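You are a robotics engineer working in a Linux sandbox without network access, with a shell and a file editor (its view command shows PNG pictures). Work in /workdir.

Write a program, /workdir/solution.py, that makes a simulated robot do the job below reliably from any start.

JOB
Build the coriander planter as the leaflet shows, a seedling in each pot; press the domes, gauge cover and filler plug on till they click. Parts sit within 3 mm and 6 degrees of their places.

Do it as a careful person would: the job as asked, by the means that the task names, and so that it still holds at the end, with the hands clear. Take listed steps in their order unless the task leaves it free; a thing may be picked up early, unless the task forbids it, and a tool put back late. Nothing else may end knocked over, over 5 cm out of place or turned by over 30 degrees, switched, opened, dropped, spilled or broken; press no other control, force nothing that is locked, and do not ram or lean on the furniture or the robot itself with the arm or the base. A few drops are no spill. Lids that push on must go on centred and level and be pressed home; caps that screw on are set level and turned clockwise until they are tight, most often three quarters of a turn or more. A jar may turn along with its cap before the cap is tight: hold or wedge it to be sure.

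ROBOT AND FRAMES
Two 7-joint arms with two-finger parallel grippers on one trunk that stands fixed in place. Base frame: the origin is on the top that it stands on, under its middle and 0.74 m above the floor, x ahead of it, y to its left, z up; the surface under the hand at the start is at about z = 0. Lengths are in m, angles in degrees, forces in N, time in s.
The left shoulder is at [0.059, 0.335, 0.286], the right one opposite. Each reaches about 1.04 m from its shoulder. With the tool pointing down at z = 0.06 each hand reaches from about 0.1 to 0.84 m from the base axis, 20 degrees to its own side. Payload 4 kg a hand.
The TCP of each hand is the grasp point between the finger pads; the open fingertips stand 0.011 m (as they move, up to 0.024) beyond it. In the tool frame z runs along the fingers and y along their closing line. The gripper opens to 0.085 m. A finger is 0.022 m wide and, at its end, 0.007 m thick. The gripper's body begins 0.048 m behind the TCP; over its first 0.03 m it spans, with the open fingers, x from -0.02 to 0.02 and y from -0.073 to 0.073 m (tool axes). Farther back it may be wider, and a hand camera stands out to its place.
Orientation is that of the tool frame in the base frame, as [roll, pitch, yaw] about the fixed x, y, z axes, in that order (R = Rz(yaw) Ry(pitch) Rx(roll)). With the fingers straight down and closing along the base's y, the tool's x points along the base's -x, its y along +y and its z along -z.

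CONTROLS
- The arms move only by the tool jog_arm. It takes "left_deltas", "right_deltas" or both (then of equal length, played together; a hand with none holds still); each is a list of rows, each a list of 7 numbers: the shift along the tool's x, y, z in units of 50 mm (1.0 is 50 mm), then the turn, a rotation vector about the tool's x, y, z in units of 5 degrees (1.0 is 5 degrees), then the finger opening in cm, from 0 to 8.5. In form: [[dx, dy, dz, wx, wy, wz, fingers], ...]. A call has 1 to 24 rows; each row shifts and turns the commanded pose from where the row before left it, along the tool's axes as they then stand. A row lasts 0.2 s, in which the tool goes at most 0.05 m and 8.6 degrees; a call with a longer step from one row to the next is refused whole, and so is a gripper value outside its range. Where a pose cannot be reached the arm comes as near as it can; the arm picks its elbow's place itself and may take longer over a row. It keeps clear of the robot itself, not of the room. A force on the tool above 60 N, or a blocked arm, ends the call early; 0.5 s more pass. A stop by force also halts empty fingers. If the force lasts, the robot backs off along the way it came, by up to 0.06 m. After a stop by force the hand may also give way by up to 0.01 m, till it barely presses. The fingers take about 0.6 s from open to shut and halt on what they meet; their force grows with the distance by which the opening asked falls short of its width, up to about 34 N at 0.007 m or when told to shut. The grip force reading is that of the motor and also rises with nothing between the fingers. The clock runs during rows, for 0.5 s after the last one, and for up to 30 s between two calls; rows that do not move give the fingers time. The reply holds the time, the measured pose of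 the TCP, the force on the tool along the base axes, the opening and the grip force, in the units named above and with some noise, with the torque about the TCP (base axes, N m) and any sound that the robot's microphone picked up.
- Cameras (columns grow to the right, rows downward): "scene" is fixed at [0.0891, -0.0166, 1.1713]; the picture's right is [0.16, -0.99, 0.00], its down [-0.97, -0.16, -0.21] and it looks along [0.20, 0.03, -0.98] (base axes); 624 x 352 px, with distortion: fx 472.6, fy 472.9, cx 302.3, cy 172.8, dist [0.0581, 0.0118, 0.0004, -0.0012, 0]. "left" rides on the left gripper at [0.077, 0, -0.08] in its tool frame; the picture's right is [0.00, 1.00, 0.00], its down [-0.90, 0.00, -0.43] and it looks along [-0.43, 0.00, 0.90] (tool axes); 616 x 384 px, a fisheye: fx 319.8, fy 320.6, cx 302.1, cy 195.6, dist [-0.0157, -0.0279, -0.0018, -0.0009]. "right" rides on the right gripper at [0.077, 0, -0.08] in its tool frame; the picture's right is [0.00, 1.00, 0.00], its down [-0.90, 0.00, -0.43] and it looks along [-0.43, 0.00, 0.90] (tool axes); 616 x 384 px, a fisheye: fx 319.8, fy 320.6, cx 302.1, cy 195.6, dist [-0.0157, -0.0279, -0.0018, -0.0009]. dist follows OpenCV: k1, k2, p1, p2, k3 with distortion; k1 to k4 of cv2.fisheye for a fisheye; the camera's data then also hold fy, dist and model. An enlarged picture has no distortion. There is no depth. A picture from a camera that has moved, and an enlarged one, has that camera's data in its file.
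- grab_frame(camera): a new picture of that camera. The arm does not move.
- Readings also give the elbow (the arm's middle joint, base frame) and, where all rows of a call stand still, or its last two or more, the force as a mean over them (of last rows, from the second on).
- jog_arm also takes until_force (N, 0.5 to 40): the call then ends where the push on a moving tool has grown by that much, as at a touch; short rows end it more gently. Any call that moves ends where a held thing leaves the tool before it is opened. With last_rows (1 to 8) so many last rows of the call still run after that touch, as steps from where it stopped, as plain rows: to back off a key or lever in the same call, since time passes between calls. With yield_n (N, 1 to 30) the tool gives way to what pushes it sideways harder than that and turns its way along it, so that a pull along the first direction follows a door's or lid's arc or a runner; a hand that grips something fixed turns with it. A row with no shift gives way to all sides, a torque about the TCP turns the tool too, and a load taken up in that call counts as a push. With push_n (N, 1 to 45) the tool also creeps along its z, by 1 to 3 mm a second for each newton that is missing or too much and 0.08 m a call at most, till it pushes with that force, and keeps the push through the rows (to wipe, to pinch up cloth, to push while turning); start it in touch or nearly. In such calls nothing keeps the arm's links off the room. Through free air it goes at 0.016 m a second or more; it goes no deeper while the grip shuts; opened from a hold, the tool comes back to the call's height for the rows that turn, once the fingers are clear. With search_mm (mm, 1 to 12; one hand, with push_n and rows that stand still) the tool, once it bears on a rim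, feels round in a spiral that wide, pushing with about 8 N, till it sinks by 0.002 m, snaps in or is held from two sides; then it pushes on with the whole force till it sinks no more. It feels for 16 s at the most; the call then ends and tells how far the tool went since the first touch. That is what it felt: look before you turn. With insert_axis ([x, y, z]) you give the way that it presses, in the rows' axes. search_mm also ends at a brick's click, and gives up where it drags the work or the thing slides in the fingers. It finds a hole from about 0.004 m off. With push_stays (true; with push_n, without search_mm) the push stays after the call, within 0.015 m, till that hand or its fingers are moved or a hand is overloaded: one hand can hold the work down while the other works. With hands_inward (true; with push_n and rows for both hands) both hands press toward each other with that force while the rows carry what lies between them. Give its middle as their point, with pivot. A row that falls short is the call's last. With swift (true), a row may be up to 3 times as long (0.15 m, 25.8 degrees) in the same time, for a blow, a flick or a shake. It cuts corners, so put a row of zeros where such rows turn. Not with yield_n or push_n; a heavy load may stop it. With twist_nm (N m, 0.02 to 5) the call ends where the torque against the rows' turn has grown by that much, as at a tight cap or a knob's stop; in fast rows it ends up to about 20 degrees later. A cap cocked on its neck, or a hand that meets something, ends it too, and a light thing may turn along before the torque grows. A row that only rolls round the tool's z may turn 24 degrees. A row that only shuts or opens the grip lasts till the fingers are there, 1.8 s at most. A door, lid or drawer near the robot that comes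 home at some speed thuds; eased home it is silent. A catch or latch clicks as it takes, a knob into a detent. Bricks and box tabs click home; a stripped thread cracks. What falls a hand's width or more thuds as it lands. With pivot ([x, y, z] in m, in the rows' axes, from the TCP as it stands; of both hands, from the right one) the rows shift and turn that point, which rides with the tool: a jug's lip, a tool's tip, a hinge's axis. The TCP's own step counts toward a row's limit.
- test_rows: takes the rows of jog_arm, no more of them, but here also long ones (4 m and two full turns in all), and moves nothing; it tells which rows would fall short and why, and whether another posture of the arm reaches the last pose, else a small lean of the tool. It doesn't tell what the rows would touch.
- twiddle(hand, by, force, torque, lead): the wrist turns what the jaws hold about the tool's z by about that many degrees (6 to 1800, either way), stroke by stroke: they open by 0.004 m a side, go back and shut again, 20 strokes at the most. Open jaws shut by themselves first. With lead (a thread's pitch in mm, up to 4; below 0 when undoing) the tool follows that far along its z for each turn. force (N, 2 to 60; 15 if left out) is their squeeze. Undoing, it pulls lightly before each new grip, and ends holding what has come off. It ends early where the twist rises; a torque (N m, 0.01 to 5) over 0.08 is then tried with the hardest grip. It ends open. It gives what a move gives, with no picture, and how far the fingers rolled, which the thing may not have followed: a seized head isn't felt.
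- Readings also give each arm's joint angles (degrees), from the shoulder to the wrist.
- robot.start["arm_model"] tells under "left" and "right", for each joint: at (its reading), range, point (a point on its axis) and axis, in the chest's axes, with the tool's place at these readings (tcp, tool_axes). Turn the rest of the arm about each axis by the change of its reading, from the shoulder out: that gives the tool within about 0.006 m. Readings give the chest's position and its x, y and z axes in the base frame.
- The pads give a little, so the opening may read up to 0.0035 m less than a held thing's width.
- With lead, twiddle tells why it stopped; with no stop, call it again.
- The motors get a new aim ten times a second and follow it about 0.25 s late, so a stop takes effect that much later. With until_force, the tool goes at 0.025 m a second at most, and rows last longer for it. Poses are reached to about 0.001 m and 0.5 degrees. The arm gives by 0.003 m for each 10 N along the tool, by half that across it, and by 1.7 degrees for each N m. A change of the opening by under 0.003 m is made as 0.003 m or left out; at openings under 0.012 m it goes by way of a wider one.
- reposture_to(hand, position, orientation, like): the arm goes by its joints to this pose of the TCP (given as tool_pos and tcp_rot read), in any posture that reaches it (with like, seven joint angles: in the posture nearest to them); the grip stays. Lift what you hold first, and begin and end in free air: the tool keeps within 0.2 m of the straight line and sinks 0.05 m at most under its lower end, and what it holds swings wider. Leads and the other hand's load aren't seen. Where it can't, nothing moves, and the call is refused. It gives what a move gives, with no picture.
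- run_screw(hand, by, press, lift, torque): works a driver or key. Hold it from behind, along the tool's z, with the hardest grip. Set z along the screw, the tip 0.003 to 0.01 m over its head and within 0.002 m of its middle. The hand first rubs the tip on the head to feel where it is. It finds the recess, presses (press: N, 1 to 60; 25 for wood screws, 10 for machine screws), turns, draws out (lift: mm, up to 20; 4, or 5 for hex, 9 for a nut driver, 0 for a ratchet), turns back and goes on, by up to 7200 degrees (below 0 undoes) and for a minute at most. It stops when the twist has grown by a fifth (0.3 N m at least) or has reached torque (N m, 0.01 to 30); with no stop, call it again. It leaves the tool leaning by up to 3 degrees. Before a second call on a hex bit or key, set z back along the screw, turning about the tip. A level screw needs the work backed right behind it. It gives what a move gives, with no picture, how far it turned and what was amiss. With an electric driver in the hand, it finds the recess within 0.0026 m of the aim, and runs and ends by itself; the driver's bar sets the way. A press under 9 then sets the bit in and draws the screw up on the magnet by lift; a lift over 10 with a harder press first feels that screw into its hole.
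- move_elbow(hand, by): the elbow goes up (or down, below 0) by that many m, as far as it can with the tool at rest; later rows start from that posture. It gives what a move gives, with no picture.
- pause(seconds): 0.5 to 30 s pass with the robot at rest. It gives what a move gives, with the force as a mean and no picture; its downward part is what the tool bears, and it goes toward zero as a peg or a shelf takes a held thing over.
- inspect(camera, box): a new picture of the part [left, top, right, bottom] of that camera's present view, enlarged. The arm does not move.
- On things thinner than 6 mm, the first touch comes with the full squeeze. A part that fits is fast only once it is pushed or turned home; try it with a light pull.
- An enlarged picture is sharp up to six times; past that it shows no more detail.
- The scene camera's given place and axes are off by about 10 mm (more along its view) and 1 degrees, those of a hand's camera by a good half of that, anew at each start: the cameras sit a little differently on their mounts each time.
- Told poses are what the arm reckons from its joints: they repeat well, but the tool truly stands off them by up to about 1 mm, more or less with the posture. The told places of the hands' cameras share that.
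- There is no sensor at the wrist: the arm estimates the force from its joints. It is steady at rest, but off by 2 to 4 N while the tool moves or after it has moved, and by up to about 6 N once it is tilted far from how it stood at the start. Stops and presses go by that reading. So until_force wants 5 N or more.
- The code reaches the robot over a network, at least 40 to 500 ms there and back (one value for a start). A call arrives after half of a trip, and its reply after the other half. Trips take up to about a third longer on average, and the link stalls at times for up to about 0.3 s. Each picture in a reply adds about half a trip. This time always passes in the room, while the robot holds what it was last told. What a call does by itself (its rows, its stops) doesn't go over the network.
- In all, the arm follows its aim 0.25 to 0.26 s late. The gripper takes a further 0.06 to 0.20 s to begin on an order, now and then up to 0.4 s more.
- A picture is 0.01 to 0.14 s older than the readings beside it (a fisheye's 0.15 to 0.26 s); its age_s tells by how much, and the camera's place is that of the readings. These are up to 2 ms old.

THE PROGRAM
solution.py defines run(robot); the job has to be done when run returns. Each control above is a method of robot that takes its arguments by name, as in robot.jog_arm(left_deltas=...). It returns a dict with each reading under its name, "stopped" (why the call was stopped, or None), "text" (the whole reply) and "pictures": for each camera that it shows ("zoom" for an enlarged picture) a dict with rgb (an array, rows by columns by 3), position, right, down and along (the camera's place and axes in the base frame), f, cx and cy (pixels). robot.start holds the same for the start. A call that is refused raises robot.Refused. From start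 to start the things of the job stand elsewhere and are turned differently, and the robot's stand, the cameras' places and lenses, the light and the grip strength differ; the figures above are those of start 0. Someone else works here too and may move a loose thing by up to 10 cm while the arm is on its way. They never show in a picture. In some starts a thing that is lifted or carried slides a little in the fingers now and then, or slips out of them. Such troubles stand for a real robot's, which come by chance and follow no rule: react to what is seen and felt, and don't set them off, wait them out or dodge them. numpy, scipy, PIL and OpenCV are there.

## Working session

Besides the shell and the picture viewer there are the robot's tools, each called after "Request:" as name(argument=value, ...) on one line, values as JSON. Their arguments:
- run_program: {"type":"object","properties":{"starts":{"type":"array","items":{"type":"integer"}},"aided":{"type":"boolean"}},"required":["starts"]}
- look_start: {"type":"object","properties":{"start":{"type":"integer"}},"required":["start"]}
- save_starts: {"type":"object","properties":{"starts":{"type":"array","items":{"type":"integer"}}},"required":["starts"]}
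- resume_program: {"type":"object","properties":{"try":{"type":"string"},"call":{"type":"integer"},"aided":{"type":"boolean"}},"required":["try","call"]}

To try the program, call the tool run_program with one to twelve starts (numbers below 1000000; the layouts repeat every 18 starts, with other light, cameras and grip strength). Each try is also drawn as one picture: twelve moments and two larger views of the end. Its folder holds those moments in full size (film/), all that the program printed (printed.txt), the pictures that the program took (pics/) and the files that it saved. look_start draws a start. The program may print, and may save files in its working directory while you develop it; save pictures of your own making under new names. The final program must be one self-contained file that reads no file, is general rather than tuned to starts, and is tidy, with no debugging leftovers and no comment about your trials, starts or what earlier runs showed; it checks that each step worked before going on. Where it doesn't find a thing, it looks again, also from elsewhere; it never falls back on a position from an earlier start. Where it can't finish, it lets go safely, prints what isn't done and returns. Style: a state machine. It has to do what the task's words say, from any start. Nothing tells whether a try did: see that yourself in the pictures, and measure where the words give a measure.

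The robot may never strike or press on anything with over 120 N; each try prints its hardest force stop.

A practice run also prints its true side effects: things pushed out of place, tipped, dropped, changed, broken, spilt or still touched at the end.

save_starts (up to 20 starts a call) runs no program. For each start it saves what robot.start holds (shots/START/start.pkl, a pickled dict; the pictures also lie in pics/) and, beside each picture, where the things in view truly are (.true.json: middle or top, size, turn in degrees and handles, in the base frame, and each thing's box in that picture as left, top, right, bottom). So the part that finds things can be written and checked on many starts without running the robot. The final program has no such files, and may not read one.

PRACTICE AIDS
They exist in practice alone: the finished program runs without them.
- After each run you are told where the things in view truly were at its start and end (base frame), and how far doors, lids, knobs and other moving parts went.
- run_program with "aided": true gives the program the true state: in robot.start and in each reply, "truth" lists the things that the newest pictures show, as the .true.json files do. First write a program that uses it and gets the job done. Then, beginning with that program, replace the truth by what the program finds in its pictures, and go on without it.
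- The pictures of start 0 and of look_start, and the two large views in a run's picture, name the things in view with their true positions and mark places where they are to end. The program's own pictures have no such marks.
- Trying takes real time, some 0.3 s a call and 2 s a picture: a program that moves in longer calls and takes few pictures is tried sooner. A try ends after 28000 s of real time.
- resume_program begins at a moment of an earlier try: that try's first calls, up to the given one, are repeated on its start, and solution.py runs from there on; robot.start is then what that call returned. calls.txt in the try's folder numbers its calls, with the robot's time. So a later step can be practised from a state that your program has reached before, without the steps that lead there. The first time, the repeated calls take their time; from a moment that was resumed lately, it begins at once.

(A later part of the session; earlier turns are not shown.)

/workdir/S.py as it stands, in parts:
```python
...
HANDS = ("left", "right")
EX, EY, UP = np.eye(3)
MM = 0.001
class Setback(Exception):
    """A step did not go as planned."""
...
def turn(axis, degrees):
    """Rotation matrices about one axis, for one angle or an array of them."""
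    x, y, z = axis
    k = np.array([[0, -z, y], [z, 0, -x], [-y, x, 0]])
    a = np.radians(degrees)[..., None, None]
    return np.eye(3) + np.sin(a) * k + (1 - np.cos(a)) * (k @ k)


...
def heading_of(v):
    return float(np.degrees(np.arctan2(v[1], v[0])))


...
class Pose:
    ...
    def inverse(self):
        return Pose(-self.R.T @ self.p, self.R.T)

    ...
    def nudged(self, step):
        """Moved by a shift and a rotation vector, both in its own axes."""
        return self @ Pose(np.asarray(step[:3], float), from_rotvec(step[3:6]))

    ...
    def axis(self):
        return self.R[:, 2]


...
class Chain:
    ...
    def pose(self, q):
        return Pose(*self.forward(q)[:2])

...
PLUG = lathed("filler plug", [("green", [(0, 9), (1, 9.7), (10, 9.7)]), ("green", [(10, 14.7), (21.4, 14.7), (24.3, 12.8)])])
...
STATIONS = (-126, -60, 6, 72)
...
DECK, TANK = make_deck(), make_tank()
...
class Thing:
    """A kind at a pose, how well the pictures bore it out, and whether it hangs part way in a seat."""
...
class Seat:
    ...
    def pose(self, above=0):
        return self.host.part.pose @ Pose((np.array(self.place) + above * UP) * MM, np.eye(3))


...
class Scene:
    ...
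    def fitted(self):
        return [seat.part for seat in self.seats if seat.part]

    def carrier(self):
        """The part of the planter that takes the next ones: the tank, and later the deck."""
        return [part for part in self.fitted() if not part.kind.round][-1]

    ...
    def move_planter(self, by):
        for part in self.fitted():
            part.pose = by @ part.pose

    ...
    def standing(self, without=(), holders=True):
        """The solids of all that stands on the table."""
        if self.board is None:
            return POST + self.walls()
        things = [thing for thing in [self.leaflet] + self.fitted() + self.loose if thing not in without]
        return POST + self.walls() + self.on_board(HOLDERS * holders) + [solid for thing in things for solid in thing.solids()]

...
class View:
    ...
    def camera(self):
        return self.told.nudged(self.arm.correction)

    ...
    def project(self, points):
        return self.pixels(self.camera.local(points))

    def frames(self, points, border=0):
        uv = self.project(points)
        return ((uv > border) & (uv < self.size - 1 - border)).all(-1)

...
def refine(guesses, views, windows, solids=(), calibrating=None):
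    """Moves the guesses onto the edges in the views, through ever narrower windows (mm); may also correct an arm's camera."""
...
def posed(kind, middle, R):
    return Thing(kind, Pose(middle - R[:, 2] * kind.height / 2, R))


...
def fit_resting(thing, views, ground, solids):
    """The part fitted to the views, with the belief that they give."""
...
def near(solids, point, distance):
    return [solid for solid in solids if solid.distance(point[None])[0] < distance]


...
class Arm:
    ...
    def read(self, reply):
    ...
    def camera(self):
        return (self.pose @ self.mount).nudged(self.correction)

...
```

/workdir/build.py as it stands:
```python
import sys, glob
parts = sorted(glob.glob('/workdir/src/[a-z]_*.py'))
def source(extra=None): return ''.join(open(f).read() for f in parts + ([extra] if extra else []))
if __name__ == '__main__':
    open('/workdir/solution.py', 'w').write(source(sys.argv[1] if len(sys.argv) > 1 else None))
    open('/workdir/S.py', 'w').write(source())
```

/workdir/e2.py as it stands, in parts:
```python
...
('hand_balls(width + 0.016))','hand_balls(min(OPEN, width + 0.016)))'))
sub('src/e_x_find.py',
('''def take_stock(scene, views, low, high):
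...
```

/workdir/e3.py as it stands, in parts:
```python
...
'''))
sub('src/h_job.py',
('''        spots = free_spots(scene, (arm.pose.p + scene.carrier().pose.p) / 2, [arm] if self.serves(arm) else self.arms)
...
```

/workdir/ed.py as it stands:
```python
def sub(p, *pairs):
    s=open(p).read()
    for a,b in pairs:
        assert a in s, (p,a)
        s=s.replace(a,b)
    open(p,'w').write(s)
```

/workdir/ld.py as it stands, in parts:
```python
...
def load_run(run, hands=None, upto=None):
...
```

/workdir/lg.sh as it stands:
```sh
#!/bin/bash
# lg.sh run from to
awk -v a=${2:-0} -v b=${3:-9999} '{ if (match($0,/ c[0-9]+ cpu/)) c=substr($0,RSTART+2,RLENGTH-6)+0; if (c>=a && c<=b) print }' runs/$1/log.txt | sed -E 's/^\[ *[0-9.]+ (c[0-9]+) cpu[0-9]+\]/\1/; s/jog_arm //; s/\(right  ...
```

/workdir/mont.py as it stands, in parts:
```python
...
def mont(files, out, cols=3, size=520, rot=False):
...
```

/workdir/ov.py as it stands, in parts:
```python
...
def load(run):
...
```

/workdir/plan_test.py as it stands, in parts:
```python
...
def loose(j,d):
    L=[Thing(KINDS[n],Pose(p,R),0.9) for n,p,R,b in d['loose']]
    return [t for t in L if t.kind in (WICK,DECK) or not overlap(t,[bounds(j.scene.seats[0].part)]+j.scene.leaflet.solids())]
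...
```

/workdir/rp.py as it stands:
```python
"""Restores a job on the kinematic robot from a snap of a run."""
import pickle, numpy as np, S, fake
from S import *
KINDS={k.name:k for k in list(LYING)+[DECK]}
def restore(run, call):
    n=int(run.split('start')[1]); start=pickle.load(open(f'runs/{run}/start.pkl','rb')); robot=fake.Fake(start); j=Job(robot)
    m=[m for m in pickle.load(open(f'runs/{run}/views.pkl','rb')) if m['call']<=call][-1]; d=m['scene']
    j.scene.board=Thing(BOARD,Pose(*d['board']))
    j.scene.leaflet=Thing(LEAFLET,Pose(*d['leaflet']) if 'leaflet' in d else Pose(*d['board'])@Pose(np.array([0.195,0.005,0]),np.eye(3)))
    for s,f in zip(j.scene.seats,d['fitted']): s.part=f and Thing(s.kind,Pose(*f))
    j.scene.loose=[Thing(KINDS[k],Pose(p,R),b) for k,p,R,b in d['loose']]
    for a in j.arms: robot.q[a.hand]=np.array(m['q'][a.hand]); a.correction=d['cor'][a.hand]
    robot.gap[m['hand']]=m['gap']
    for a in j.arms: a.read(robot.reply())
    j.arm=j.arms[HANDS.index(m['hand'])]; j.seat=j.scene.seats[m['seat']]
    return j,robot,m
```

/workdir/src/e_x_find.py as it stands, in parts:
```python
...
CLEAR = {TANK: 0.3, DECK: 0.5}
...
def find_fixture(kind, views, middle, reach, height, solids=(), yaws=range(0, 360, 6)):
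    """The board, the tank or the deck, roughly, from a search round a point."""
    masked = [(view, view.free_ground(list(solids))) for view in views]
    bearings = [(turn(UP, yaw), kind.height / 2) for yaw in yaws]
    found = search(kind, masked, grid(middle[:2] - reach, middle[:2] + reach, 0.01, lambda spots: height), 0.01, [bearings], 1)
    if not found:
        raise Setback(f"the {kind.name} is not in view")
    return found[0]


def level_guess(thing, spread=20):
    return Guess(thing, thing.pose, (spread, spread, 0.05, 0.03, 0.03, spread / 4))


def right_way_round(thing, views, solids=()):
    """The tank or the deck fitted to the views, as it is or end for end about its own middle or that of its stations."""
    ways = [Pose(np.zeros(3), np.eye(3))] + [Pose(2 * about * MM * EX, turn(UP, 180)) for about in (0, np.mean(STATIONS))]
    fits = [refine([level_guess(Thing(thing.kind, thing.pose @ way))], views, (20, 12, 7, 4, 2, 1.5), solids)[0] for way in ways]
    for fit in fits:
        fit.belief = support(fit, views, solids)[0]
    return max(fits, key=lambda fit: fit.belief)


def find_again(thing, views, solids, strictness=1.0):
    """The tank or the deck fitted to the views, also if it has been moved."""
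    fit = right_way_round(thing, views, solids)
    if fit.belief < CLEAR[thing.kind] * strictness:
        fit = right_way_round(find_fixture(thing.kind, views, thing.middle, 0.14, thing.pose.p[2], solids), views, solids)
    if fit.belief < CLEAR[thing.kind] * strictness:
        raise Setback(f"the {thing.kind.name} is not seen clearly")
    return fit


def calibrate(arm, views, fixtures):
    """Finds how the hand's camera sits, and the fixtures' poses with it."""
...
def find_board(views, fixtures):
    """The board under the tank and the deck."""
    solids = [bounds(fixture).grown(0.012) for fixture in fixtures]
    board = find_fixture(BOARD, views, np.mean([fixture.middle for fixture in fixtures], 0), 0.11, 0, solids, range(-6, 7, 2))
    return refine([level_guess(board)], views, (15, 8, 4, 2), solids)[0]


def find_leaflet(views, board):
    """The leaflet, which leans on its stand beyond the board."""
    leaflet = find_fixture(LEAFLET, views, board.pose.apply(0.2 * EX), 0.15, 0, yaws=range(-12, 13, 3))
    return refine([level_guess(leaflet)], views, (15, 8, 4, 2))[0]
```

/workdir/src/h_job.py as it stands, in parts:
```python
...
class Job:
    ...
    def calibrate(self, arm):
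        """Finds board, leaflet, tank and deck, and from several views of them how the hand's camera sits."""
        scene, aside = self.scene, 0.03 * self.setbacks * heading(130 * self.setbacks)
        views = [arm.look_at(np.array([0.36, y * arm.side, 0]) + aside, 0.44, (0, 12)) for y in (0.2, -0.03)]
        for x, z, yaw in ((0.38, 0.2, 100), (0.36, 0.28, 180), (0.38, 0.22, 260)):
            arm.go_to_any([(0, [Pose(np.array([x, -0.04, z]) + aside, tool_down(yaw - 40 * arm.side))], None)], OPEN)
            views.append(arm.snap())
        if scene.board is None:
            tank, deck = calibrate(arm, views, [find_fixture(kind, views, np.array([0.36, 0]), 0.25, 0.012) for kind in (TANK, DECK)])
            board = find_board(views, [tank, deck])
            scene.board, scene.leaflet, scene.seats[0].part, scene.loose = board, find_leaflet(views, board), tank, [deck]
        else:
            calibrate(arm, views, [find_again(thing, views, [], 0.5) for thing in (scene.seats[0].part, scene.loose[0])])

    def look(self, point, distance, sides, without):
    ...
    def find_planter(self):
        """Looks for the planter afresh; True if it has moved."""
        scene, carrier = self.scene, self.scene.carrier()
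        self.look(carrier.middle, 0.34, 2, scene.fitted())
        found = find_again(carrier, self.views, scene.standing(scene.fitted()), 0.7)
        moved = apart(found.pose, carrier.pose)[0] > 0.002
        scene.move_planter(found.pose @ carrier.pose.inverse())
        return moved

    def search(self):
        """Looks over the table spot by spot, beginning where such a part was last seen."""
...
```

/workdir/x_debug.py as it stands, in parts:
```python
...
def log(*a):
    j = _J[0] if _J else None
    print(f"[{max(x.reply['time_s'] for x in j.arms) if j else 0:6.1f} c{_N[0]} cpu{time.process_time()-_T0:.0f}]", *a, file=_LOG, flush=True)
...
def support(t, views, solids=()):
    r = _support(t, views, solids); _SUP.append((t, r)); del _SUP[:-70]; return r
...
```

View /workdir/tmp/a.jpg

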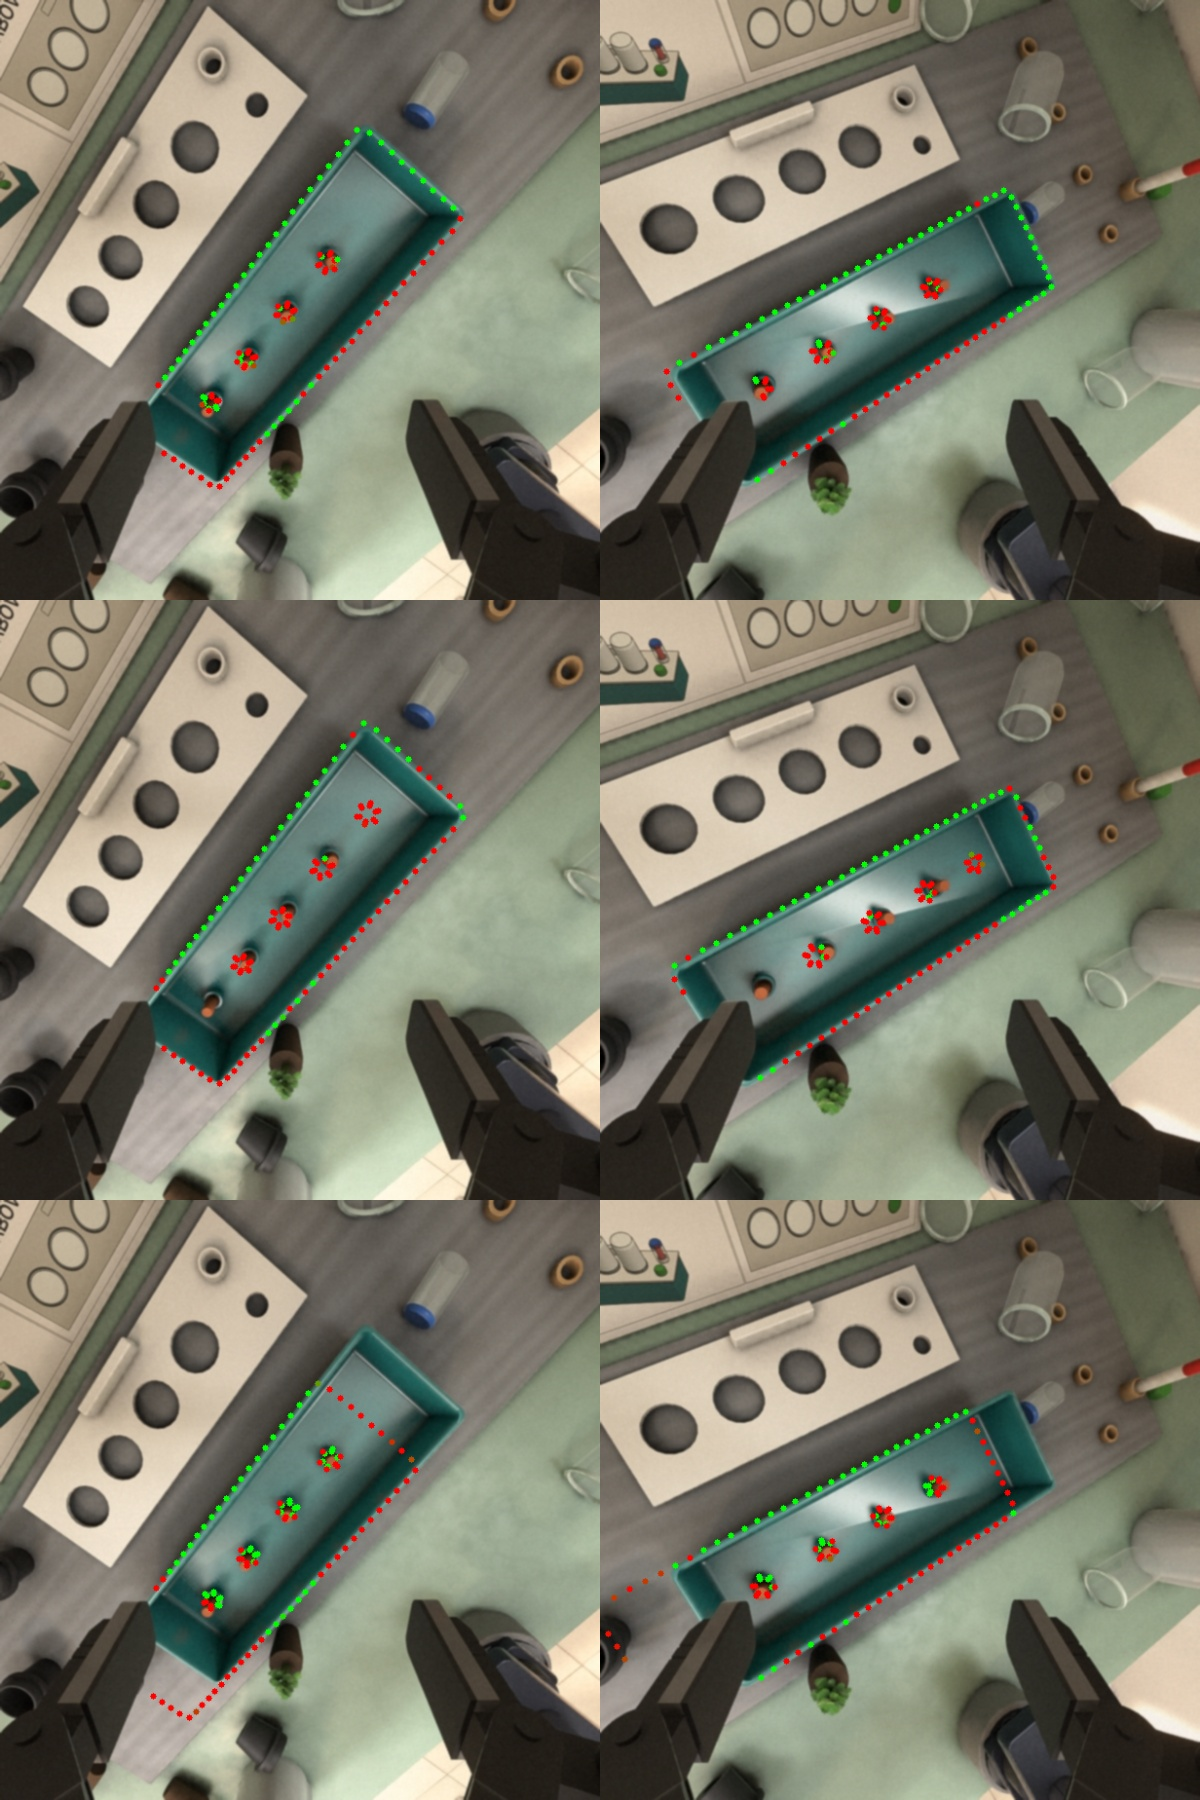

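```bash
cd /workdir && export OMP_NUM_THREADS=1 && python3 - <<'E'
from ed import sub
sub('src/e_x_find.py',
('''def right_way_round(thing, views, solids=()):
    """The tank or the deck fitted to the views, as it is or end for end about its own middle or that of its stations."""
    ways = [Pose(np.zeros(3), np.eye(3))] + [Pose(2 * about * MM * EX, turn(UP, 180)) for about in (0, np.mean(STATIONS))]
    fits = [refine([level_guess(Thing(thing.kind, thing.pose @ way))], views, (20, 12, 7, 4, 2, 1.5), solids)[0] for way in ways]
    for fit in fits:
        fit.belief = support(fit, views, solids)[0]
    return max(fits, key=lambda fit: fit.belief)


def find_again(thing, views, solids, strictness=1.0):
    """The tank or the deck fitted to the views, also if it has been moved."""
    fit = right_way_round(thing, views, solids)
    if fit.belief < CLEAR[thing.kind] * strictness:
        fit = right_way_round(find_fixture(thing.kind, views, thing.middle, 0.14, thing.pose.p[2], solids), views, solids)
    if fit.belief < CLEAR[thing.kind] * strictness:
        raise Setback(f"the {thing.kind.name} is not seen clearly")
    return fit
''','''def best_fit(kind, poses, views, solids=()):
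    """The tank or the deck, fitted from the best of the poses; as shading inside a rim misleads, fits are begun all round each."""
    rough = [refine([level_guess(Thing(kind, pose))], views, (20, 12, 7, 4), solids)[0].pose for pose in poses]
    starts = poses[:1] + [pose.nudged(np.array([x, y, 0, 0, 0, 0]) * MM) for pose in rough for x in (0, 3, -3) for y in (0, 3, -3)]
    fits = [refine([level_guess(Thing(kind, pose), 5)], views, (2.5, 1.5, 1.5), solids)[0] for pose in starts]
    return max((replace(fit, belief=support(fit, views, solids)[0]) for fit in fits), key=lambda fit: fit.belief)


def right_way_round(thing, views):
    """The tank or the deck as it is, or end for end about its own middle or that of its stations."""
    ways = [Pose(2 * about * MM * EX, turn(UP, 180)) for about in (0, np.mean(STATIONS))]
    return best_fit(thing.kind, [thing.pose] + [thing.pose @ way for way in ways], views)


def find_again(thing, views, solids, strictness=1.0):
    """The tank or the deck fitted to the views, also if it has been moved."""
    yaws = heading_of(thing.pose.R[:, 0]) + np.arange(-60, 61, 5)
    moved = find_fixture(thing.kind, views, thing.middle, 0.14, thing.pose.p[2], solids, yaws)
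    fit = best_fit(thing.kind, [thing.pose, moved.pose], views, solids)
    if fit.belief < CLEAR[thing.kind] * strictness:
        raise Setback(f"the {thing.kind.name} is not seen clearly")
    return fit
'''))
sub('src/h_job.py',
('''        if scene.board is None:
            tank, deck = calibrate(arm, views, [find_fixture(kind, views, np.array([0.36, 0]), 0.25, 0.012) for kind in (TANK, DECK)])
            board = find_board(views, [tank, deck])
            scene.board, scene.leaflet, scene.seats[0].part, scene.loose = board, find_leaflet(views, board), tank, [deck]
        else:
            calibrate(arm, views, [find_again(thing, views, [], 0.5) for thing in (scene.seats[0].part, scene.loose[0])])
''','''        tank, deck = calibrate(arm, views, [find_fixture(kind, views, np.array([0.36, 0]), 0.25, 0.012) for kind in (TANK, DECK)])
        if scene.board is None:
            board = find_board(views, [tank, deck])
            scene.board, scene.leaflet, scene.seats[0].part, scene.loose = board, find_leaflet(views, board), tank, [deck]
'''),
("found = find_again(carrier, self.views, scene.standing(scene.fitted()), 0.7)","found = find_again(carrier, self.views, scene.standing([carrier, scene.seats[0].part]), 0.7)"))
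E
python3 build.py x_debug.py
cat > t43.py <<'E'
"""tank/deck re-find with perturbed poses"""
from ld import *
from rp import restore
import sys,re
rng=np.random.default_rng(0)
for run in sys.argv[1:]:
    L=open(f'runs/{run}/log.txt').read()
    mm_=re.search(r' c(\d+) cpu\d+\] APPROACH \w+ deck',L)
    if not mm_: continue
    a=int(mm_.group(1))
    job,arms,views=load_run(run,upto=len([m for m in pickle.load(open(f'runs/{run}/views.pkl','rb')) if m['call']<a+25]))
    A=[v for v in views if a<=v.meta['call']][:4]
    j,robot,m=restore(run,A[0].meta['call']); sc=j.scene
    for h in HANDS: arms[h].correction=m['scene']['cor'][h]
    out=run
    for thing,V in ((sc.carrier(),A[:2]),([t for t in sc.loose if t.kind is DECK][0],A[2:])):
        P=thing.pose; out+=' | '+thing.kind.name
        for k in range(3):
            by=Pose(P.p+rng.uniform(-.06,.06,3)*(1,1,0)*(k>0),turn(UP,rng.uniform(-15,15)*(k>0))@P.R)@P.inverse()
            if thing.kind is TANK: sc.move_planter(by)
            else: thing.pose=by@P
            t=time.time()
            try:
                f=find_again(thing,V,sc.standing([thing]),0.7); d=P.inverse()@f.pose
                out+=f' [{d.p[0]*1e3:.1f} {d.p[1]*1e3:.1f} {heading_of(d.R[:,0]):.1f} b{f.belief:.2f}]'
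            except Setback as e: out+=' FAIL'
            if thing.kind is TANK: sc.move_planter(by.inverse())
            else: thing.pose=P
    print(out,f'{time.time()-t:.1f}s',flush=True)
E
ls runs | grep -E '^0(19|20|21)_' | tr '\n' ' '
(timeout 500 python3 t43.py $(ls runs | grep '^021_') > tmp/o1.txt 2>&1 &) ; timeout 500 python3 t43.py $(ls runs | grep '^020_') > tmp/o2.txt 2>&1; sleep 5; cat tmp/o1.txt tmp/o2.txt
```

```text
019_start36 019_start37 019_start39 019_start40 019_start42 019_start43 020_start55 020_start57 020_start58 020_start60 020_start61 020_start63 020_start64 020_start65 021_start56 021_start59 021_start62 021_start66 021_start67 021_start68 021_start69 021_start70 021_start71 021_start75 021_start82 021_start56 | tank [0.4 0.0 -0.1 b0.58] [0.4 -0.1 0.0 b0.50] [0.5 -0.1 0.0 b0.49] | deck [0.5 0.6 0.0 b0.91] [0.6 0.6 0.0 b0.91] [0.6 0.6 0.0 b0.91] 1.3s
021_start59 | tank [0.4 0.3 -0.0 b0.61] [0.1 0.3 -0.0 b0.56] [0.1 0.3 -0.0 b0.55] | deck [1.3 1.1 -0.1 b0.93] [1.3 1.2 -0.1 b0.93] [1.3 1.2 -0.1 b0.93] 1.3s
021_start62 | tank [2.3 1.9 -0.1 b0.54] [2.3 1.8 -0.1 b0.50] [2.2 1.9 -0.1 b0.50] | deck [0.2 0.8 -0.2 b0.93] [0.2 0.8 -0.2 b0.93] [0.2 0.8 -0.2 b0.93] 1.2s
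021_start66 | tank [-0.6 -0.5 0.1 b0.69] [-0.7 -0.6 0.1 b0.64] [-0.6 -0.4 0.1 b0.62] | deck [-0.2 -0.1 0.1 b0.91] [-0.2 -0.1 0.1 b0.91] [-0.2 -0.1 0.1 b0.91] 1.2s
021_start67 | tank [-0.1 2.1 -0.3 b0.53] [-0.7 0.0 0.1 b0.47] [-0.2 1.8 -0.3 b0.51] | deck [1.7 -0.3 -0.1 b0.92] [1.7 -0.3 -0.1 b0.92] [1.7 -0.3 -0.1 b0.92] 1.2s
021_start68 | tank [0.1 0.6 -0.3 b0.60] [0.1 0.6 -0.3 b0.54] [115.7 -0.0 -0.3 b0.30] | deck [0.1 0.4 0.0 b0.92] [0.1 0.4 0.0 b0.92] [0.1 0.4 0.0 b0.92] 1.2s
021_start69 | tank [-1.1 1.3 -0.2 b0.69] [-1.1 1.3 -0.2 b0.65] [-1.1 1.2 -0.2 b0.65] | deck [-0.3 0.8 -0.2 b0.90] [-0.3 0.8 -0.2 b0.90] [-0.3 0.8 -0.2 b0.90] 1.3s
021_start70 | tank [0.2 -0.2 0.1 b0.55] [0.2 -0.2 0.1 b0.49] [0.2 -0.2 0.1 b0.50] | deck [1.9 2.4 0.0 b0.56] [1.9 2.4 0.0 b0.56] [1.9 2.4 0.0 b0.56] 1.3s
020_start55 | tank [-0.3 0.1 0.0 b0.64] [-0.3 0.1 0.0 b0.56] [-0.4 0.1 -0.0 b0.55] | deck [0.4 0.5 -0.0 b0.96] [0.4 0.5 -0.0 b0.96] [0.4 0.5 -0.0 b0.96] 1.3s
020_start57 | tank [-0.3 -0.3 -0.0 b0.54] [-0.2 -0.3 -0.0 b0.47] [-0.2 -0.3 -0.0 b0.47] | deck [-0.9 -0.4 0.2 b0.91] [-0.9 -0.4 0.2 b0.91] [-0.9 -0.4 0.2 b0.91] 1.3s
020_start58 | tank [0.2 -0.8 0.2 b0.68] [-0.2 -0.8 0.3 b0.59] [-0.2 -0.8 0.3 b0.59] | deck [-2.5 0.7 0.4 b0.81] [-2.5 0.7 0.4 b0.81] [-2.5 0.7 0.4 b0.81] 1.2s
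020_start60 | tank [-0.5 0.2 0.0 b0.62] [-0.5 0.2 0.0 b0.56] [-0.5 0.2 0.0 b0.56] | deck [1.0 1.0 -0.3 b0.91] [1.0 1.0 -0.3 b0.91] [1.0 1.0 -0.3 b0.91] 1.2s
020_start61 | tank [-0.2 0.6 -0.1 b0.52] [-0.2 0.5 -0.0 b0.46] [-0.2 0.5 -0.1 b0.46] | deck [-0.3 -0.4 -0.0 b0.92] [-0.3 -0.4 -0.0 b0.92] [-0.3 -0.4 -0.0 b0.92] 1.3s
020_start63 | tank [0.2 0.1 -0.1 b0.72] [0.2 0.1 -0.1 b0.66] [0.2 0.1 0.1 b0.60] | deck [-0.5 0.0 0.1 b0.95] [-0.5 0.0 0.1 b0.95] [-0.5 0.0 0.1 b0.95] 1.2s
020_start64 | tank [-0.9 2.0 0.1 b0.56] [-0.9 2.0 0.1 b0.49] [-0.9 2.0 0.1 b0.50] | deck [-0.8 -0.4 -0.4 b0.92] [-0.7 -0.4 -0.4 b0.92] [-0.7 -0.4 -0.4 b0.92] 1.3s
020_start65 | tank [-0.3 -0.0 -0.0 b0.67] [-0.4 -0.0 -0.0 b0.61] [-0.3 -0.1 -0.1 b0.61] | deck [0.3 0.2 -0.1 b0.85] [0.3 0.2 -0.1 b0.86] [0.3 0.2 -0.1 b0.85] 1.3s
```

```bash
cd /workdir && export OMP_NUM_THREADS=1 && python3 - <<'E'
from ed import sub
sub('src/e_x_find.py',
('''    """The board, the tank or the deck, roughly, from a search round a point."""''','''    """The likeliest few rough poses of the board, the leaflet, the tank or the deck, from a search round a point."""'''),
('0.01, [bearings], 1)','0.01, [bearings], 3)'),
('''    return found[0]


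def level_guess''','''    return found


def level_guess'''),
('[thing.pose, moved.pose], views','[one.pose for one in [thing] + moved], views'),
('''0.11, 0, solids, range(-6, 7, 2))''','''0.11, 0, solids, range(-6, 7, 2))[0]'''),
('''0.15, 0, yaws=range(-12, 13, 3))''','''0.15, 0, yaws=range(-12, 13, 3))[0]'''))
sub('src/h_job.py',('0.25, 0.012) for kind in (TANK, DECK)])','0.25, 0.012)[0] for kind in (TANK, DECK)])'))
E
python3 build.py x_debug.py
cat > t44.py <<'E'
"""calibration offline, both arms"""
from ld import *
import sys
for run in sys.argv[1:]:
    meta=pickle.load(open(f'runs/{run}/views.pkl','rb'))
    idx=[i for i,m in enumerate(meta) if m['state']=='SURVEY']
    job,arms,views=load_run(run,upto=idx[-1]+1)
    d=pickle.load(open(sorted(glob.glob(f'runs/{run}/scene*.pkl'))[0],'rb')); out=run
    T=Pose(*d['fitted'][0])
    for h,V in (('left',views[:5]),('right',views[9:14])):
        t=time.time()
        try:
            f=calibrate(arms[h],V,[find_fixture(kind, V, np.array([0.36, 0]), 0.25, 0.012)[0] for kind in (TANK, DECK)])
            e=arms[h].correction-d['cor'][h]; D=T.inverse()@f[0].pose
            out+=f' | {h} d{np.round(e[:3]*1e3,1)} {np.degrees(e[3:]).round(2)} tank {np.round(D.p[:2]*1e3,1)} {heading_of(D.R[:,0]):.1f} b{f[0].belief:.2f} {f[1].belief:.2f}'
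        except Setback as e: out+=f' | {h} FAIL {e}'
    print(out,f'{time.time()-t:.0f}s',flush=True)
E
(timeout 550 python3 t44.py $(ls runs | grep '^021_') > tmp/o1.txt 2>&1 &) ; timeout 100 python3 t43.py 021_start68; timeout 450 python3 t44.py $(ls runs | grep '^020_') > tmp/o2.txt 2>&1; sleep 45; cat tmp/o1.txt tmp/o2.txt
```

```text
021_start68 | tank [0.1 0.6 -0.3 b0.60] [0.1 0.6 -0.3 b0.56] [0.3 0.6 -0.3 b0.57] | deck [0.1 0.4 0.0 b0.92] [0.1 0.4 0.0 b0.92] [0.1 0.4 0.0 b0.92] 1.9s
021_start56 | left d[0. 0. 0.] [ 0. -0.  0.] tank [0. 0.] -0.0 b0.80 0.94 | right d[-0.  0. -0.] [ 0.  0. -0.] tank [0.7 0.7] 0.0 b0.73 0.93 16s
021_start59 | left d[ 0. -0.  0.] [-0. -0. -0.] tank [-0. -0.] 0.0 b0.82 0.92 | right d[-0.  0. -0.] [0. 0. 0.] tank [0.9 0.2] -0.2 b0.75 0.92 15s
021_start62 | left d[-0. -0.  0.] [-0.  0. -0.] tank [0.1 0. ] -0.0 b0.72 0.93 | right d[-0. -0. -0.] [-0.  0.  0.] tank [-0.4  1.3] -0.3 b0.67 0.92 16s
021_start66 | left d[ 0.  0. -0.] [ 0. -0.  0.] tank [0.  0.1] -0.1 b0.73 0.91 | right d[-0.  0. -0.] [0. 0. 0.] tank [0.2 0.8] -0.2 b0.68 0.94 16s
021_start67 | left d[ 0.  0. -0.] [ 0. -0. -0.] tank [-0.  0.] -0.0 b0.74 0.93 | right d[-0. -0.  0.] [-0. -0. -0.] tank [ 0.4 -0.6] -0.1 b0.82 0.92 16s
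021_start68 | left d[0. 0. 0.] [ 0. -0. -0.] tank [-0.2  0.2] -0.0 b0.67 0.94 | right d[ 0.  0. -0.] [ 0. -0. -0.] tank [-1.   0.7] -0.2 b0.66 0.91 15s
021_start69 | left d[-0. -0.  0.] [-0.  0. -0.] tank [-0.1 -0. ] 0.0 b0.64 0.94 | right d[ 0. -0.  0.] [-0. -0.  0.] tank [-0.5  0.2] -0.3 b0.68 0.95 16s
021_start70 | left d[-0.  0. -0.] [0. 0. 0.] tank [ 0. -0.] -0.0 b0.68 0.94 | right d[ 0.  0. -0.] [ 0. -0. -0.] tank [-0.8 -0.6] -0.4 b0.65 0.92 14s
021_start71 | left d[-0.  0. -0.] [0. 0. 0.] tank [0.1 0.2] -0.1 b0.72 0.93 | right d[-0.  0. -0.] [0. 0. 0.] tank [ 0.4 -1. ] -0.2 b0.69 0.90 15s
020_start55 | left d[ 0. -0.  0.] [ 0. -0.  0.] tank [ 0. -0.] -0.0 b0.65 0.91 | right d[-0. -0.  0.] [-0.  0. -0.] tank [-0.8 -1.2] 0.3 b0.71 0.93 16s
020_start57 | left d[-0.  0. -0.] [0. 0. 0.] tank [ 0. -0.] -0.0 b0.70 0.93 | right d[ 0.  0. -0.] [ 0. -0. -0.] tank [-0.5  0.7] 0.1 b0.67 0.91 15s
020_start58 | left d[ 0.  0. -0.] [ 0. -0.  0.] tank [-0. -0.] 0.0 b0.69 0.96 | right d[-0.  0.  0.] [ 0.    0.01 -0.  ] tank [-0.2  0. ] 0.3 b0.64 0.86 16s
020_start60 | left d[ 0.  0. -0.] [ 0. -0. -0.] tank [ 0. -0.] 0.0 b0.68 0.95 | right d[0. 0. 0.] [ 0. -0. -0.] tank [-0.   0.4] -0.4 b0.62 0.94 17s
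020_start61 | left d[-0.  0.  0.] [0. 0. 0.] tank [-0. -0.] -0.0 b0.66 0.95 | right d[-0.  0. -0.] [0. 0. 0.] tank [ 0.4 -0.7] -0.1 b0.65 0.95 16s
020_start63 | left d[0. 0. 0.] [ 0. -0. -0.] tank [ 0. -0.] 0.0 b0.77 0.93 | right d[-0.  0. -0.] [ 0.  0. -0.] tank [-0.5  0.6] -0.1 b0.73 0.83 15s
020_start64 | left d[ 0.  0. -0.] [ 0. -0.  0.] tank [-0. -0.] -0.0 b0.74 0.95 | right d[ 0. -0. -0.] [-0. -0.  0.] tank [-0.4  0.2] -0.4 b0.71 0.95 15s
020_start65 | left d[-0. -0.  0.] [-0.  0. -0.] tank [ 0.  -0.1] -0.0 b0.71 0.90 | right d[-0.  0.  0.] [ 0.  0. -0.] tank [-1.1 -0.6] -0.0 b0.72 0.92 14s
```

```bash
cd /workdir && sleep 30; tail -2 tmp/o1.txt; W=220 ./lg.sh 021_start82 | grep -n -E 'SETBACK|plug' | head -60
```

```text
021_start75 | left d[ 0. -0.  0.] [-0. -0.  0.] tank [-0.  0.] -0.0 b0.75 0.90 | right d[0. 0. 0.] [ 0. -0.  0.] tank [ 0.4 -0.6] 0.1 b0.69 0.88 15s
021_start82 | left d[ 0.8 -0.8 -0.2] [-0.08 -0.06 -0.29] tank [-0. -0.] 0.0 b0.70 0.94 | right d[-1.  -1.3 -0.3] [-0.2   0.16  0.07] tank [-1.5  0.2] -0.2 b0.67 0.93 15s
3:c30 SETBACK survey the deck is not seen clearly
14: filler plug@[262, -530, 12] ax[-0.0, 0.0, 1.0] b0.65
195:c256 APPROACH right filler plug@[259, -529, 12] ax[0.04, -0.99, -0.1] b0.66
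196:c261 GRASP right filler plug@[259, -528, 15] ax[-0.0, -1.0, -0.02] b0.65
197:c263 aim filler plug@[259, -529, 14] ax[-0.05, -1.0, 0.01] b0.65 shift [-0.0, -0.1, 0.0] all 0.80 close 0.91/0.9
200:c268 held filler plug@[259, -529, 14] ax[-0.05, -1.0, 0.01] b0.65 gap 28.3 w 29.4 open 45.4 cost 8.0 tilt 1 slant 90 foot [-20.0, -0.0, 12.8] ax [ 1. 0. -0.]
207:c274 APPROACH right filler plug@[390, -229, 27] ax[-0.17, -0.98, 0.0] b1.00
208:c278 GRASP right filler plug@[391, -232, 24] ax[0.0, 0.0, 1.0] b0.67
209:c280 aim filler plug@[390, -231, 24] ax[0.0, -0.0, 1.0] b0.67 shift [-1.0, 0.3, 0.0] all 0.53 close 0.42/0.7
212:c285 held filler plug@[390, -231, 24] ax[0.0, -0.0, 1.0] b0.67 gap 31.9 w 29.4 open 45.4 cost 4.0 tilt 20 slant 20 foot [-6.8, -0.0, 31.6] ax [ 0.342 -0. -0.94 ]
219:c292 APPROACH left filler plug@[390, -209, 24] ax[0.0, -0.0, 1.0] b1.00
220:c296 GRASP left filler plug@[391, -210, 24] ax[-0.0, -0.0, 1.0] b0.51
221:c298 aim filler plug@[391, -210, 24] ax[-0.0, 0.0, 1.0] b0.51 shift [0.1, -0.1, 0.0] all 0.49 close 0.48/0.7
224:c303 held filler plug@[391, -210, 24] ax[-0.0, 0.0, 1.0] b0.51 gap 30.0 w 29.4 open 45.4 cost 0.0 tilt 0 slant 0 foot [0.0, 0.0, 35.8] ax [ 0. 0. -1.]
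263:c331 SETBACK insert the filler plug does not go in
266:c332 SETBACK reset the left arm finds no clear way
269:c333 SETBACK reset the left arm finds no clear way
272:c334 SETBACK reset the left arm finds no clear way
275:c335 SETBACK reset the left arm finds no clear way
278:c336 SETBACK reset the left arm finds no clear way
281:c337 SETBACK reset the left arm finds no clear way
284:c338 SETBACK reset the left arm finds no clear way
287:c339 SETBACK reset the left arm finds no clear way
```

```bash
cd /workdir && export OMP_NUM_THREADS=1 && cat > t45.py <<'E'
"""crops round a point for a range of calls"""
from ld import *
import sys
run,a,b=sys.argv[1],int(sys.argv[2]),int(sys.argv[3]); P=np.array([float(x) for x in sys.argv[4].split(',')])*MM
job,arms,views=load_run(run)
ims=[]
for v in views:
    if a<=v.meta['call']<=b:
        arms[v.meta['hand']].correction=v.meta['cor']
        if not v.frames(P): continue
        u,w=v.project(P).astype(int); r=int(0.04*v.f/np.linalg.norm(P-v.camera.p))
        im=np.pad(v.rgb[:,:,::-1],((r,r),(r,r),(0,0)))[w:w+2*r,u:u+2*r]
        im=cv2.resize(np.clip(im*1.3,0,255).astype(np.uint8),(400,400),interpolation=cv2.INTER_CUBIC); cv2.putText(im,str(v.meta['call']),(5,25),0,0.8,(0,255,255),2); ims.append(im)
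mont(ims,'tmp/a.jpg',4,400)
E
timeout 100 python3 t45.py 021_start82 256 263 259,-529,14; cp tmp/a.jpg tmp/b.jpg;  timeout 100 python3 t45.py 021_start82 269 300 390,-222,24; python3 -c "
import cv2,numpy as np
a,b=cv2.imread('tmp/b.jpg'),cv2.imread('tmp/a.jpg'); w=max(a.shape[1],b.shape[1])
cv2.imwrite('tmp/a.jpg',np.vstack([np.pad(x,((0,0),(0,w-x.shape[1]),(0,0))) for x in (a,b)]))"
```

```text
(no output)
```

View /workdir/tmp/a.jpg

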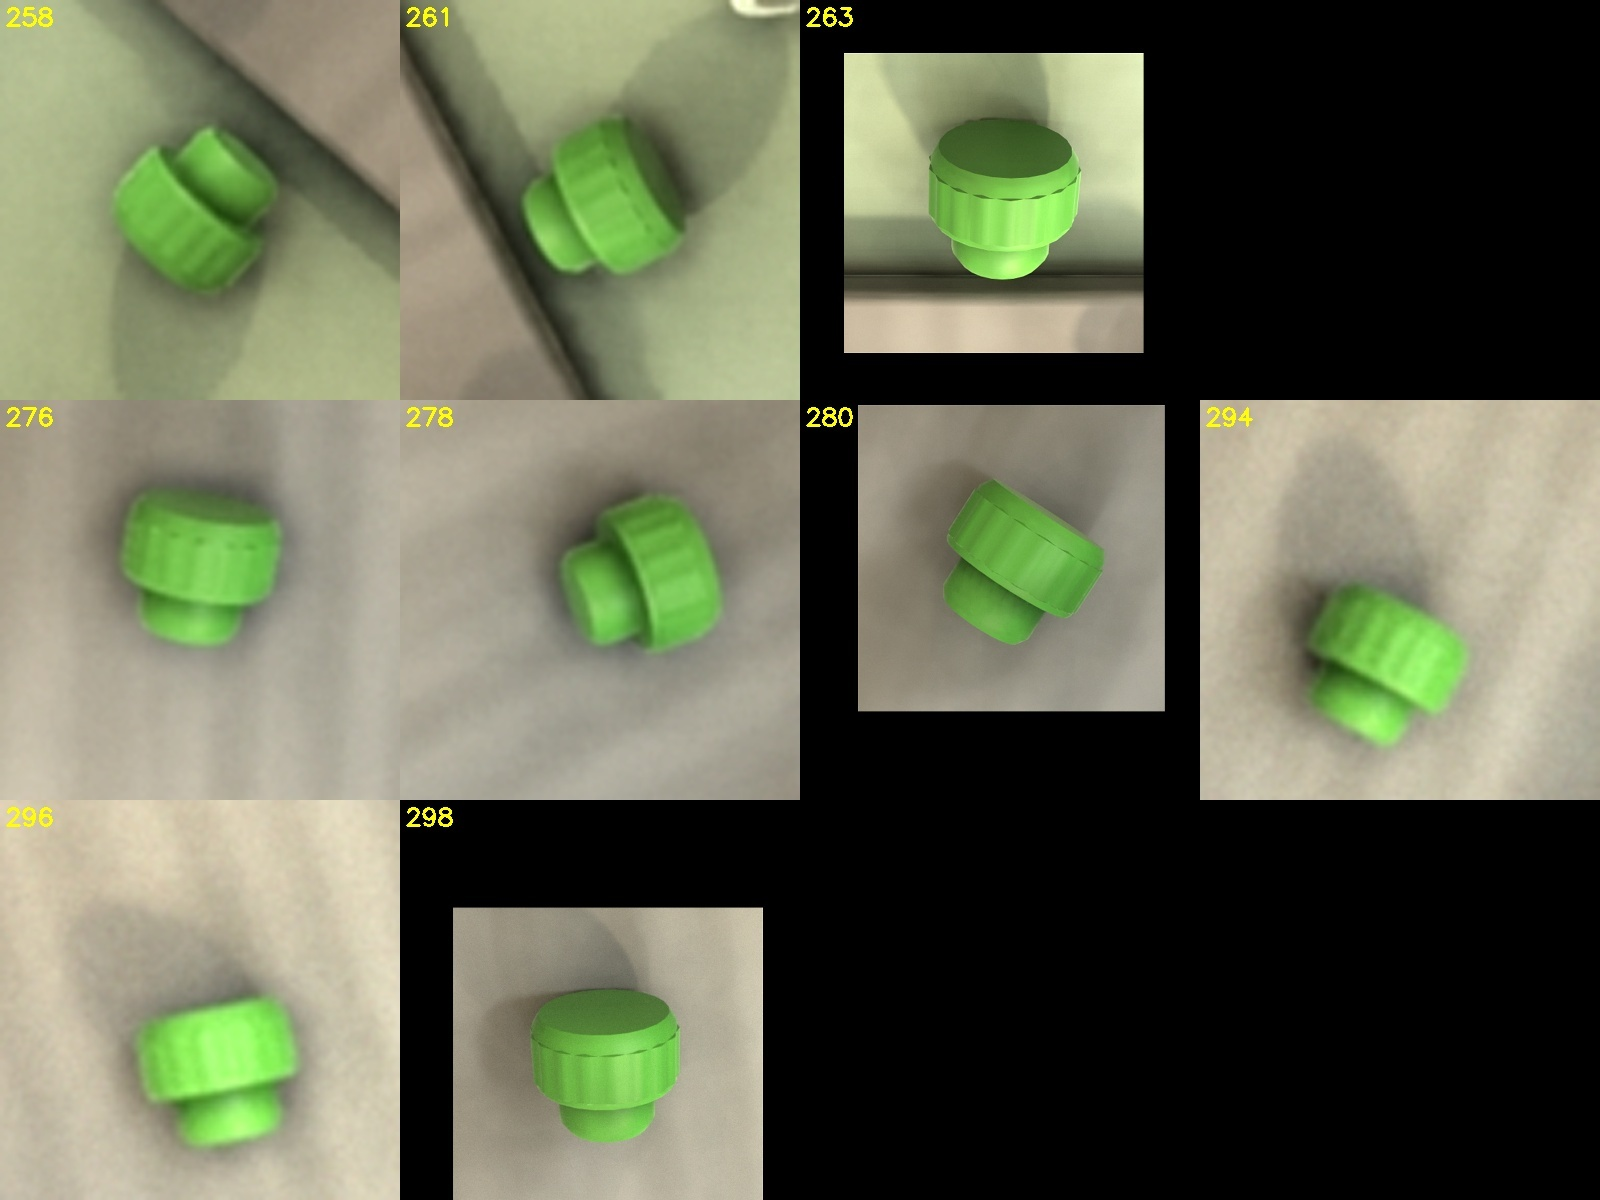

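```bash
cd /workdir && export OMP_NUM_THREADS=1 && cat > t46.py <<'E'
"""plug: scores of each way of resting, in the approach looks and with the close view"""
from ld import *
from rp import restore
import sys,re
for run in sys.argv[1:]:
    L=open(f'runs/{run}/log.txt').read()
    M=re.findall(r' c(\d+) cpu\d+\]\s+aim filler plug@\[(.*?)\] ax\[(.*?)\]',L)
    if not M: continue
    job,arms,views=load_run(run,upto=len([m for m in pickle.load(open(f'runs/{run}/views.pkl','rb')) if m['call']<=int(M[-1][0])]))
    for c,p,ax in M:
        V=[v for v in views if v.meta['call']<=int(c)][-3:]
        j,robot,m=restore(run,int(c)); sc=j.scene
        for h in HANDS: arms[h].correction=m['scene']['cor'][h]
        P=np.array(eval(p))*MM; part=min([t for t in sc.loose if t.kind is PLUG],key=lambda t:np.linalg.norm(t.middle-P))
        solids=sc.solids([part]); out=f'{run} c{c} ax[{ax}]'
        for VV in (V[:2],V):
            def sc_(R):
                f=fit_resting(posed(PLUG,P,R),VV,sc.ground,solids); return support(f,VV,near(solids,P,.15))[0],f
            ly=max([sc_(turn(UP,a)@turn(EY,90)) for a in range(0,360,30)],key=lambda x:x[0])
            out+=f' | up {sc_(np.eye(3))[0]:.2f} down {sc_(turn(EY,180))[0]:.2f} lying {ly[0]:.2f} (z{ly[1].pose.axis[2]:.2f})'
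        print(out,flush=True)
E
(timeout 550 python3 t46.py $(ls runs | grep '^021_') > tmp/o1.txt 2>&1 &) ; timeout 450 python3 t46.py $(ls runs | grep -E '^0(19|20)_') > tmp/o2.txt 2>&1; sleep 10; cat tmp/o1.txt tmp/o2.txt; grep -h END runs/021*/log.txt
```

```text
021_start56 c250 ax[0.0, 0.0, 1.0] | up 0.75 down 0.51 lying 0.53 (z0.01) | up 0.76 down 0.37 lying 0.61 (z-0.01)
021_start56 c268 ax[-0.0, -0.0, 1.0] | up 0.73 down 0.51 lying 0.53 (z-0.12) | up 0.82 down 0.41 lying 0.49 (z-0.10)
021_start59 c351 ax[-0.0, -0.0, 1.0] | up 0.71 down 0.66 lying 0.56 (z0.03) | up 0.75 down 0.39 lying 0.52 (z-0.03)
021_start62 c225 ax[0.0, 0.0, 1.0] | up 0.69 down 0.58 lying 0.60 (z-0.01) | up 0.67 down 0.54 lying 0.50 (z-0.12)
021_start62 c243 ax[0.0, 0.0, 1.0] | up 0.88 down 0.56 lying 0.58 (z0.02) | up 0.88 down 0.39 lying 0.52 (z0.04)
021_start62 c260 ax[0.0, -0.0, 1.0] | up 0.83 down 0.60 lying 0.60 (z-0.13) | up 0.83 down 0.45 lying 0.54 (z0.06)
021_start62 c278 ax[-0.0, -0.0, 1.0] | up 0.81 down 0.60 lying 0.54 (z0.04) | up 0.85 down 0.45 lying 0.50 (z-0.02)
021_start66 c202 ax[-0.0, -0.0, 1.0] | up 0.85 down 0.64 lying 0.59 (z0.02) | up 0.85 down 0.55 lying 0.52 (z0.04)
021_start67 c174 ax[0.0, 0.0, 1.0] | up 0.56 down 0.47 lying 0.53 (z-0.13) | up 0.64 down 0.46 lying 0.45 (z0.00)
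021_start67 c192 ax[-0.0, 0.0, 1.0] | up 0.85 down 0.56 lying 0.58 (z0.02) | up 0.87 down 0.33 lying 0.55 (z0.14)
021_start68 c293 ax[-0.0, 0.0, 1.0] | up 0.68 down 0.57 lying 0.53 (z0.03) | up 0.77 down 0.42 lying 0.50 (z-0.03)
021_start69 c180 ax[0.0, -0.0, 1.0] | up 0.64 down 0.54 lying 0.55 (z0.53) | up 0.71 down 0.46 lying 0.54 (z0.12)
021_start71 c321 ax[-0.0, 0.0, 1.0] | up 0.83 down 0.43 lying 0.68 (z-0.23) | up 0.87 down 0.50 lying 0.67 (z-0.27)
021_start75 c199 ax[-0.0, -0.0, 1.0] | up 0.58 down 0.54 lying 0.63 (z0.02) | up 0.74 down 0.45 lying 0.57 (z-0.19)
021_start82 c263 ax[-0.05, -1.0, 0.01] | up 0.56 down 0.56 lying 0.78 (z-0.01) | up 0.54 down 0.41 lying 0.81 (z0.01)
021_start82 c280 ax[0.0, -0.0, 1.0] | up 0.66 down 0.69 lying 0.80 (z0.08) | up 0.51 down 0.56 lying 0.68 (z0.02)
021_start82 c298 ax[-0.0, 0.0, 1.0] | up 0.51 down 0.48 lying 0.92 (z-0.02) | up 0.49 down 0.42 lying 0.90 (z0.03)
019_start36 c190 ax[-0.0, -0.0, 1.0] | up 0.60 down 0.49 lying 0.50 (z-0.01) | up 0.67 down 0.44 lying 0.50 (z0.01)
019_start37 c236 ax[0.0, 0.0, 1.0] | up 0.51 down 0.45 lying 0.47 (z-0.12) | up 0.64 down 0.30 lying 0.45 (z-0.13)
019_start39 c322 ax[-0.0, 0.0, 1.0] | up 0.75 down 0.54 lying 0.65 (z-0.02) | up 0.76 down 0.44 lying 0.59 (z-0.01)
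019_start40 c193 ax[-0.0, 0.0, 1.0] | up 0.68 down 0.52 lying 0.62 (z0.57) | up 0.77 down 0.39 lying 0.65 (z0.56)
019_start42 c225 ax[0.0, 0.0, 1.0] | up 0.74 down 0.55 lying 0.58 (z-0.01) | up 0.72 down 0.41 lying 0.54 (z-0.02)
019_start43 c177 ax[-0.0, 0.0, 1.0] | up 0.75 down 0.57 lying 0.65 (z0.04) | up 0.75 down 0.55 lying 0.58 (z0.23)
020_start55 c224 ax[0.0, 0.0, 1.0] | up 0.56 down 0.56 lying 0.54 (z-0.08) | up 0.69 down 0.35 lying 0.50 (z-0.13)
020_start57 c195 ax[-0.0, -0.0, 1.0] | up 0.76 down 0.58 lying 0.63 (z-0.14) | up 0.74 down 0.36 lying 0.58 (z-0.13)
020_start58 c240 ax[-0.0, 0.0, 1.0] | up 0.70 down 0.51 lying 0.70 (z0.60) | up 0.65 down 0.39 lying 0.66 (z0.57)
020_start58 c256 ax[0.0, -0.0, 1.0] | up 0.77 down 0.64 lying 0.58 (z0.00) | up 0.69 down 0.45 lying 0.53 (z-0.21)
020_start60 c219 ax[-0.0, -0.0, 1.0] | up 0.80 down 0.53 lying 0.61 (z0.04) | up 0.79 down 0.44 lying 0.52 (z0.09)
020_start61 c179 ax[0.0, -0.0, 1.0] | up 0.70 down 0.53 lying 0.56 (z-0.11) | up 0.79 down 0.45 lying 0.51 (z-0.11)
020_start63 c178 ax[0.0, 0.0, 1.0] | up 0.84 down 0.62 lying 0.57 (z0.01) | up 0.84 down 0.53 lying 0.53 (z-0.02)
020_start64 c220 ax[-0.04, -1.0, -0.03] | up 0.41 down 0.39 lying 0.85 (z0.06) | up 0.48 down 0.34 lying 0.85 (z-0.03)
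020_start64 c245 ax[0.18, -0.98, 0.02] | up 0.53 down 0.42 lying 0.94 (z0.02) | up 0.48 down 0.50 lying 0.92 (z0.02)
020_start64 c265 ax[-0.0, 0.0, 1.0] | up 0.60 down 0.43 lying 0.51 (z0.11) | up 0.74 down 0.29 lying 0.49 (z-0.04)
020_start65 c224 ax[-0.0, 0.0, 1.0] | up 0.73 down 0.54 lying 0.54 (z-0.12) | up 0.74 down 0.51 lying 0.51 (z-0.05)
[1696.0 c797 cpu251] END setbacks 3
[ 799.7 c399 cpu152] END setbacks 10
[1645.9 c826 cpu246] END setbacks 3
[1491.9 c724 cpu230] END setbacks 0
[1355.3 c718 cpu214] END setbacks 0
[1944.4 c903 cpu296] END setbacks 8
[1270.2 c662 cpu202] END setbacks 1
[ 390.7 c233 cpu96] END setbacks 10
[1731.7 c871 cpu296] END setbacks 8
[1510.0 c742 cpu212] END setbacks 0
[ 679.0 c344 cpu128] END setbacks 10
```

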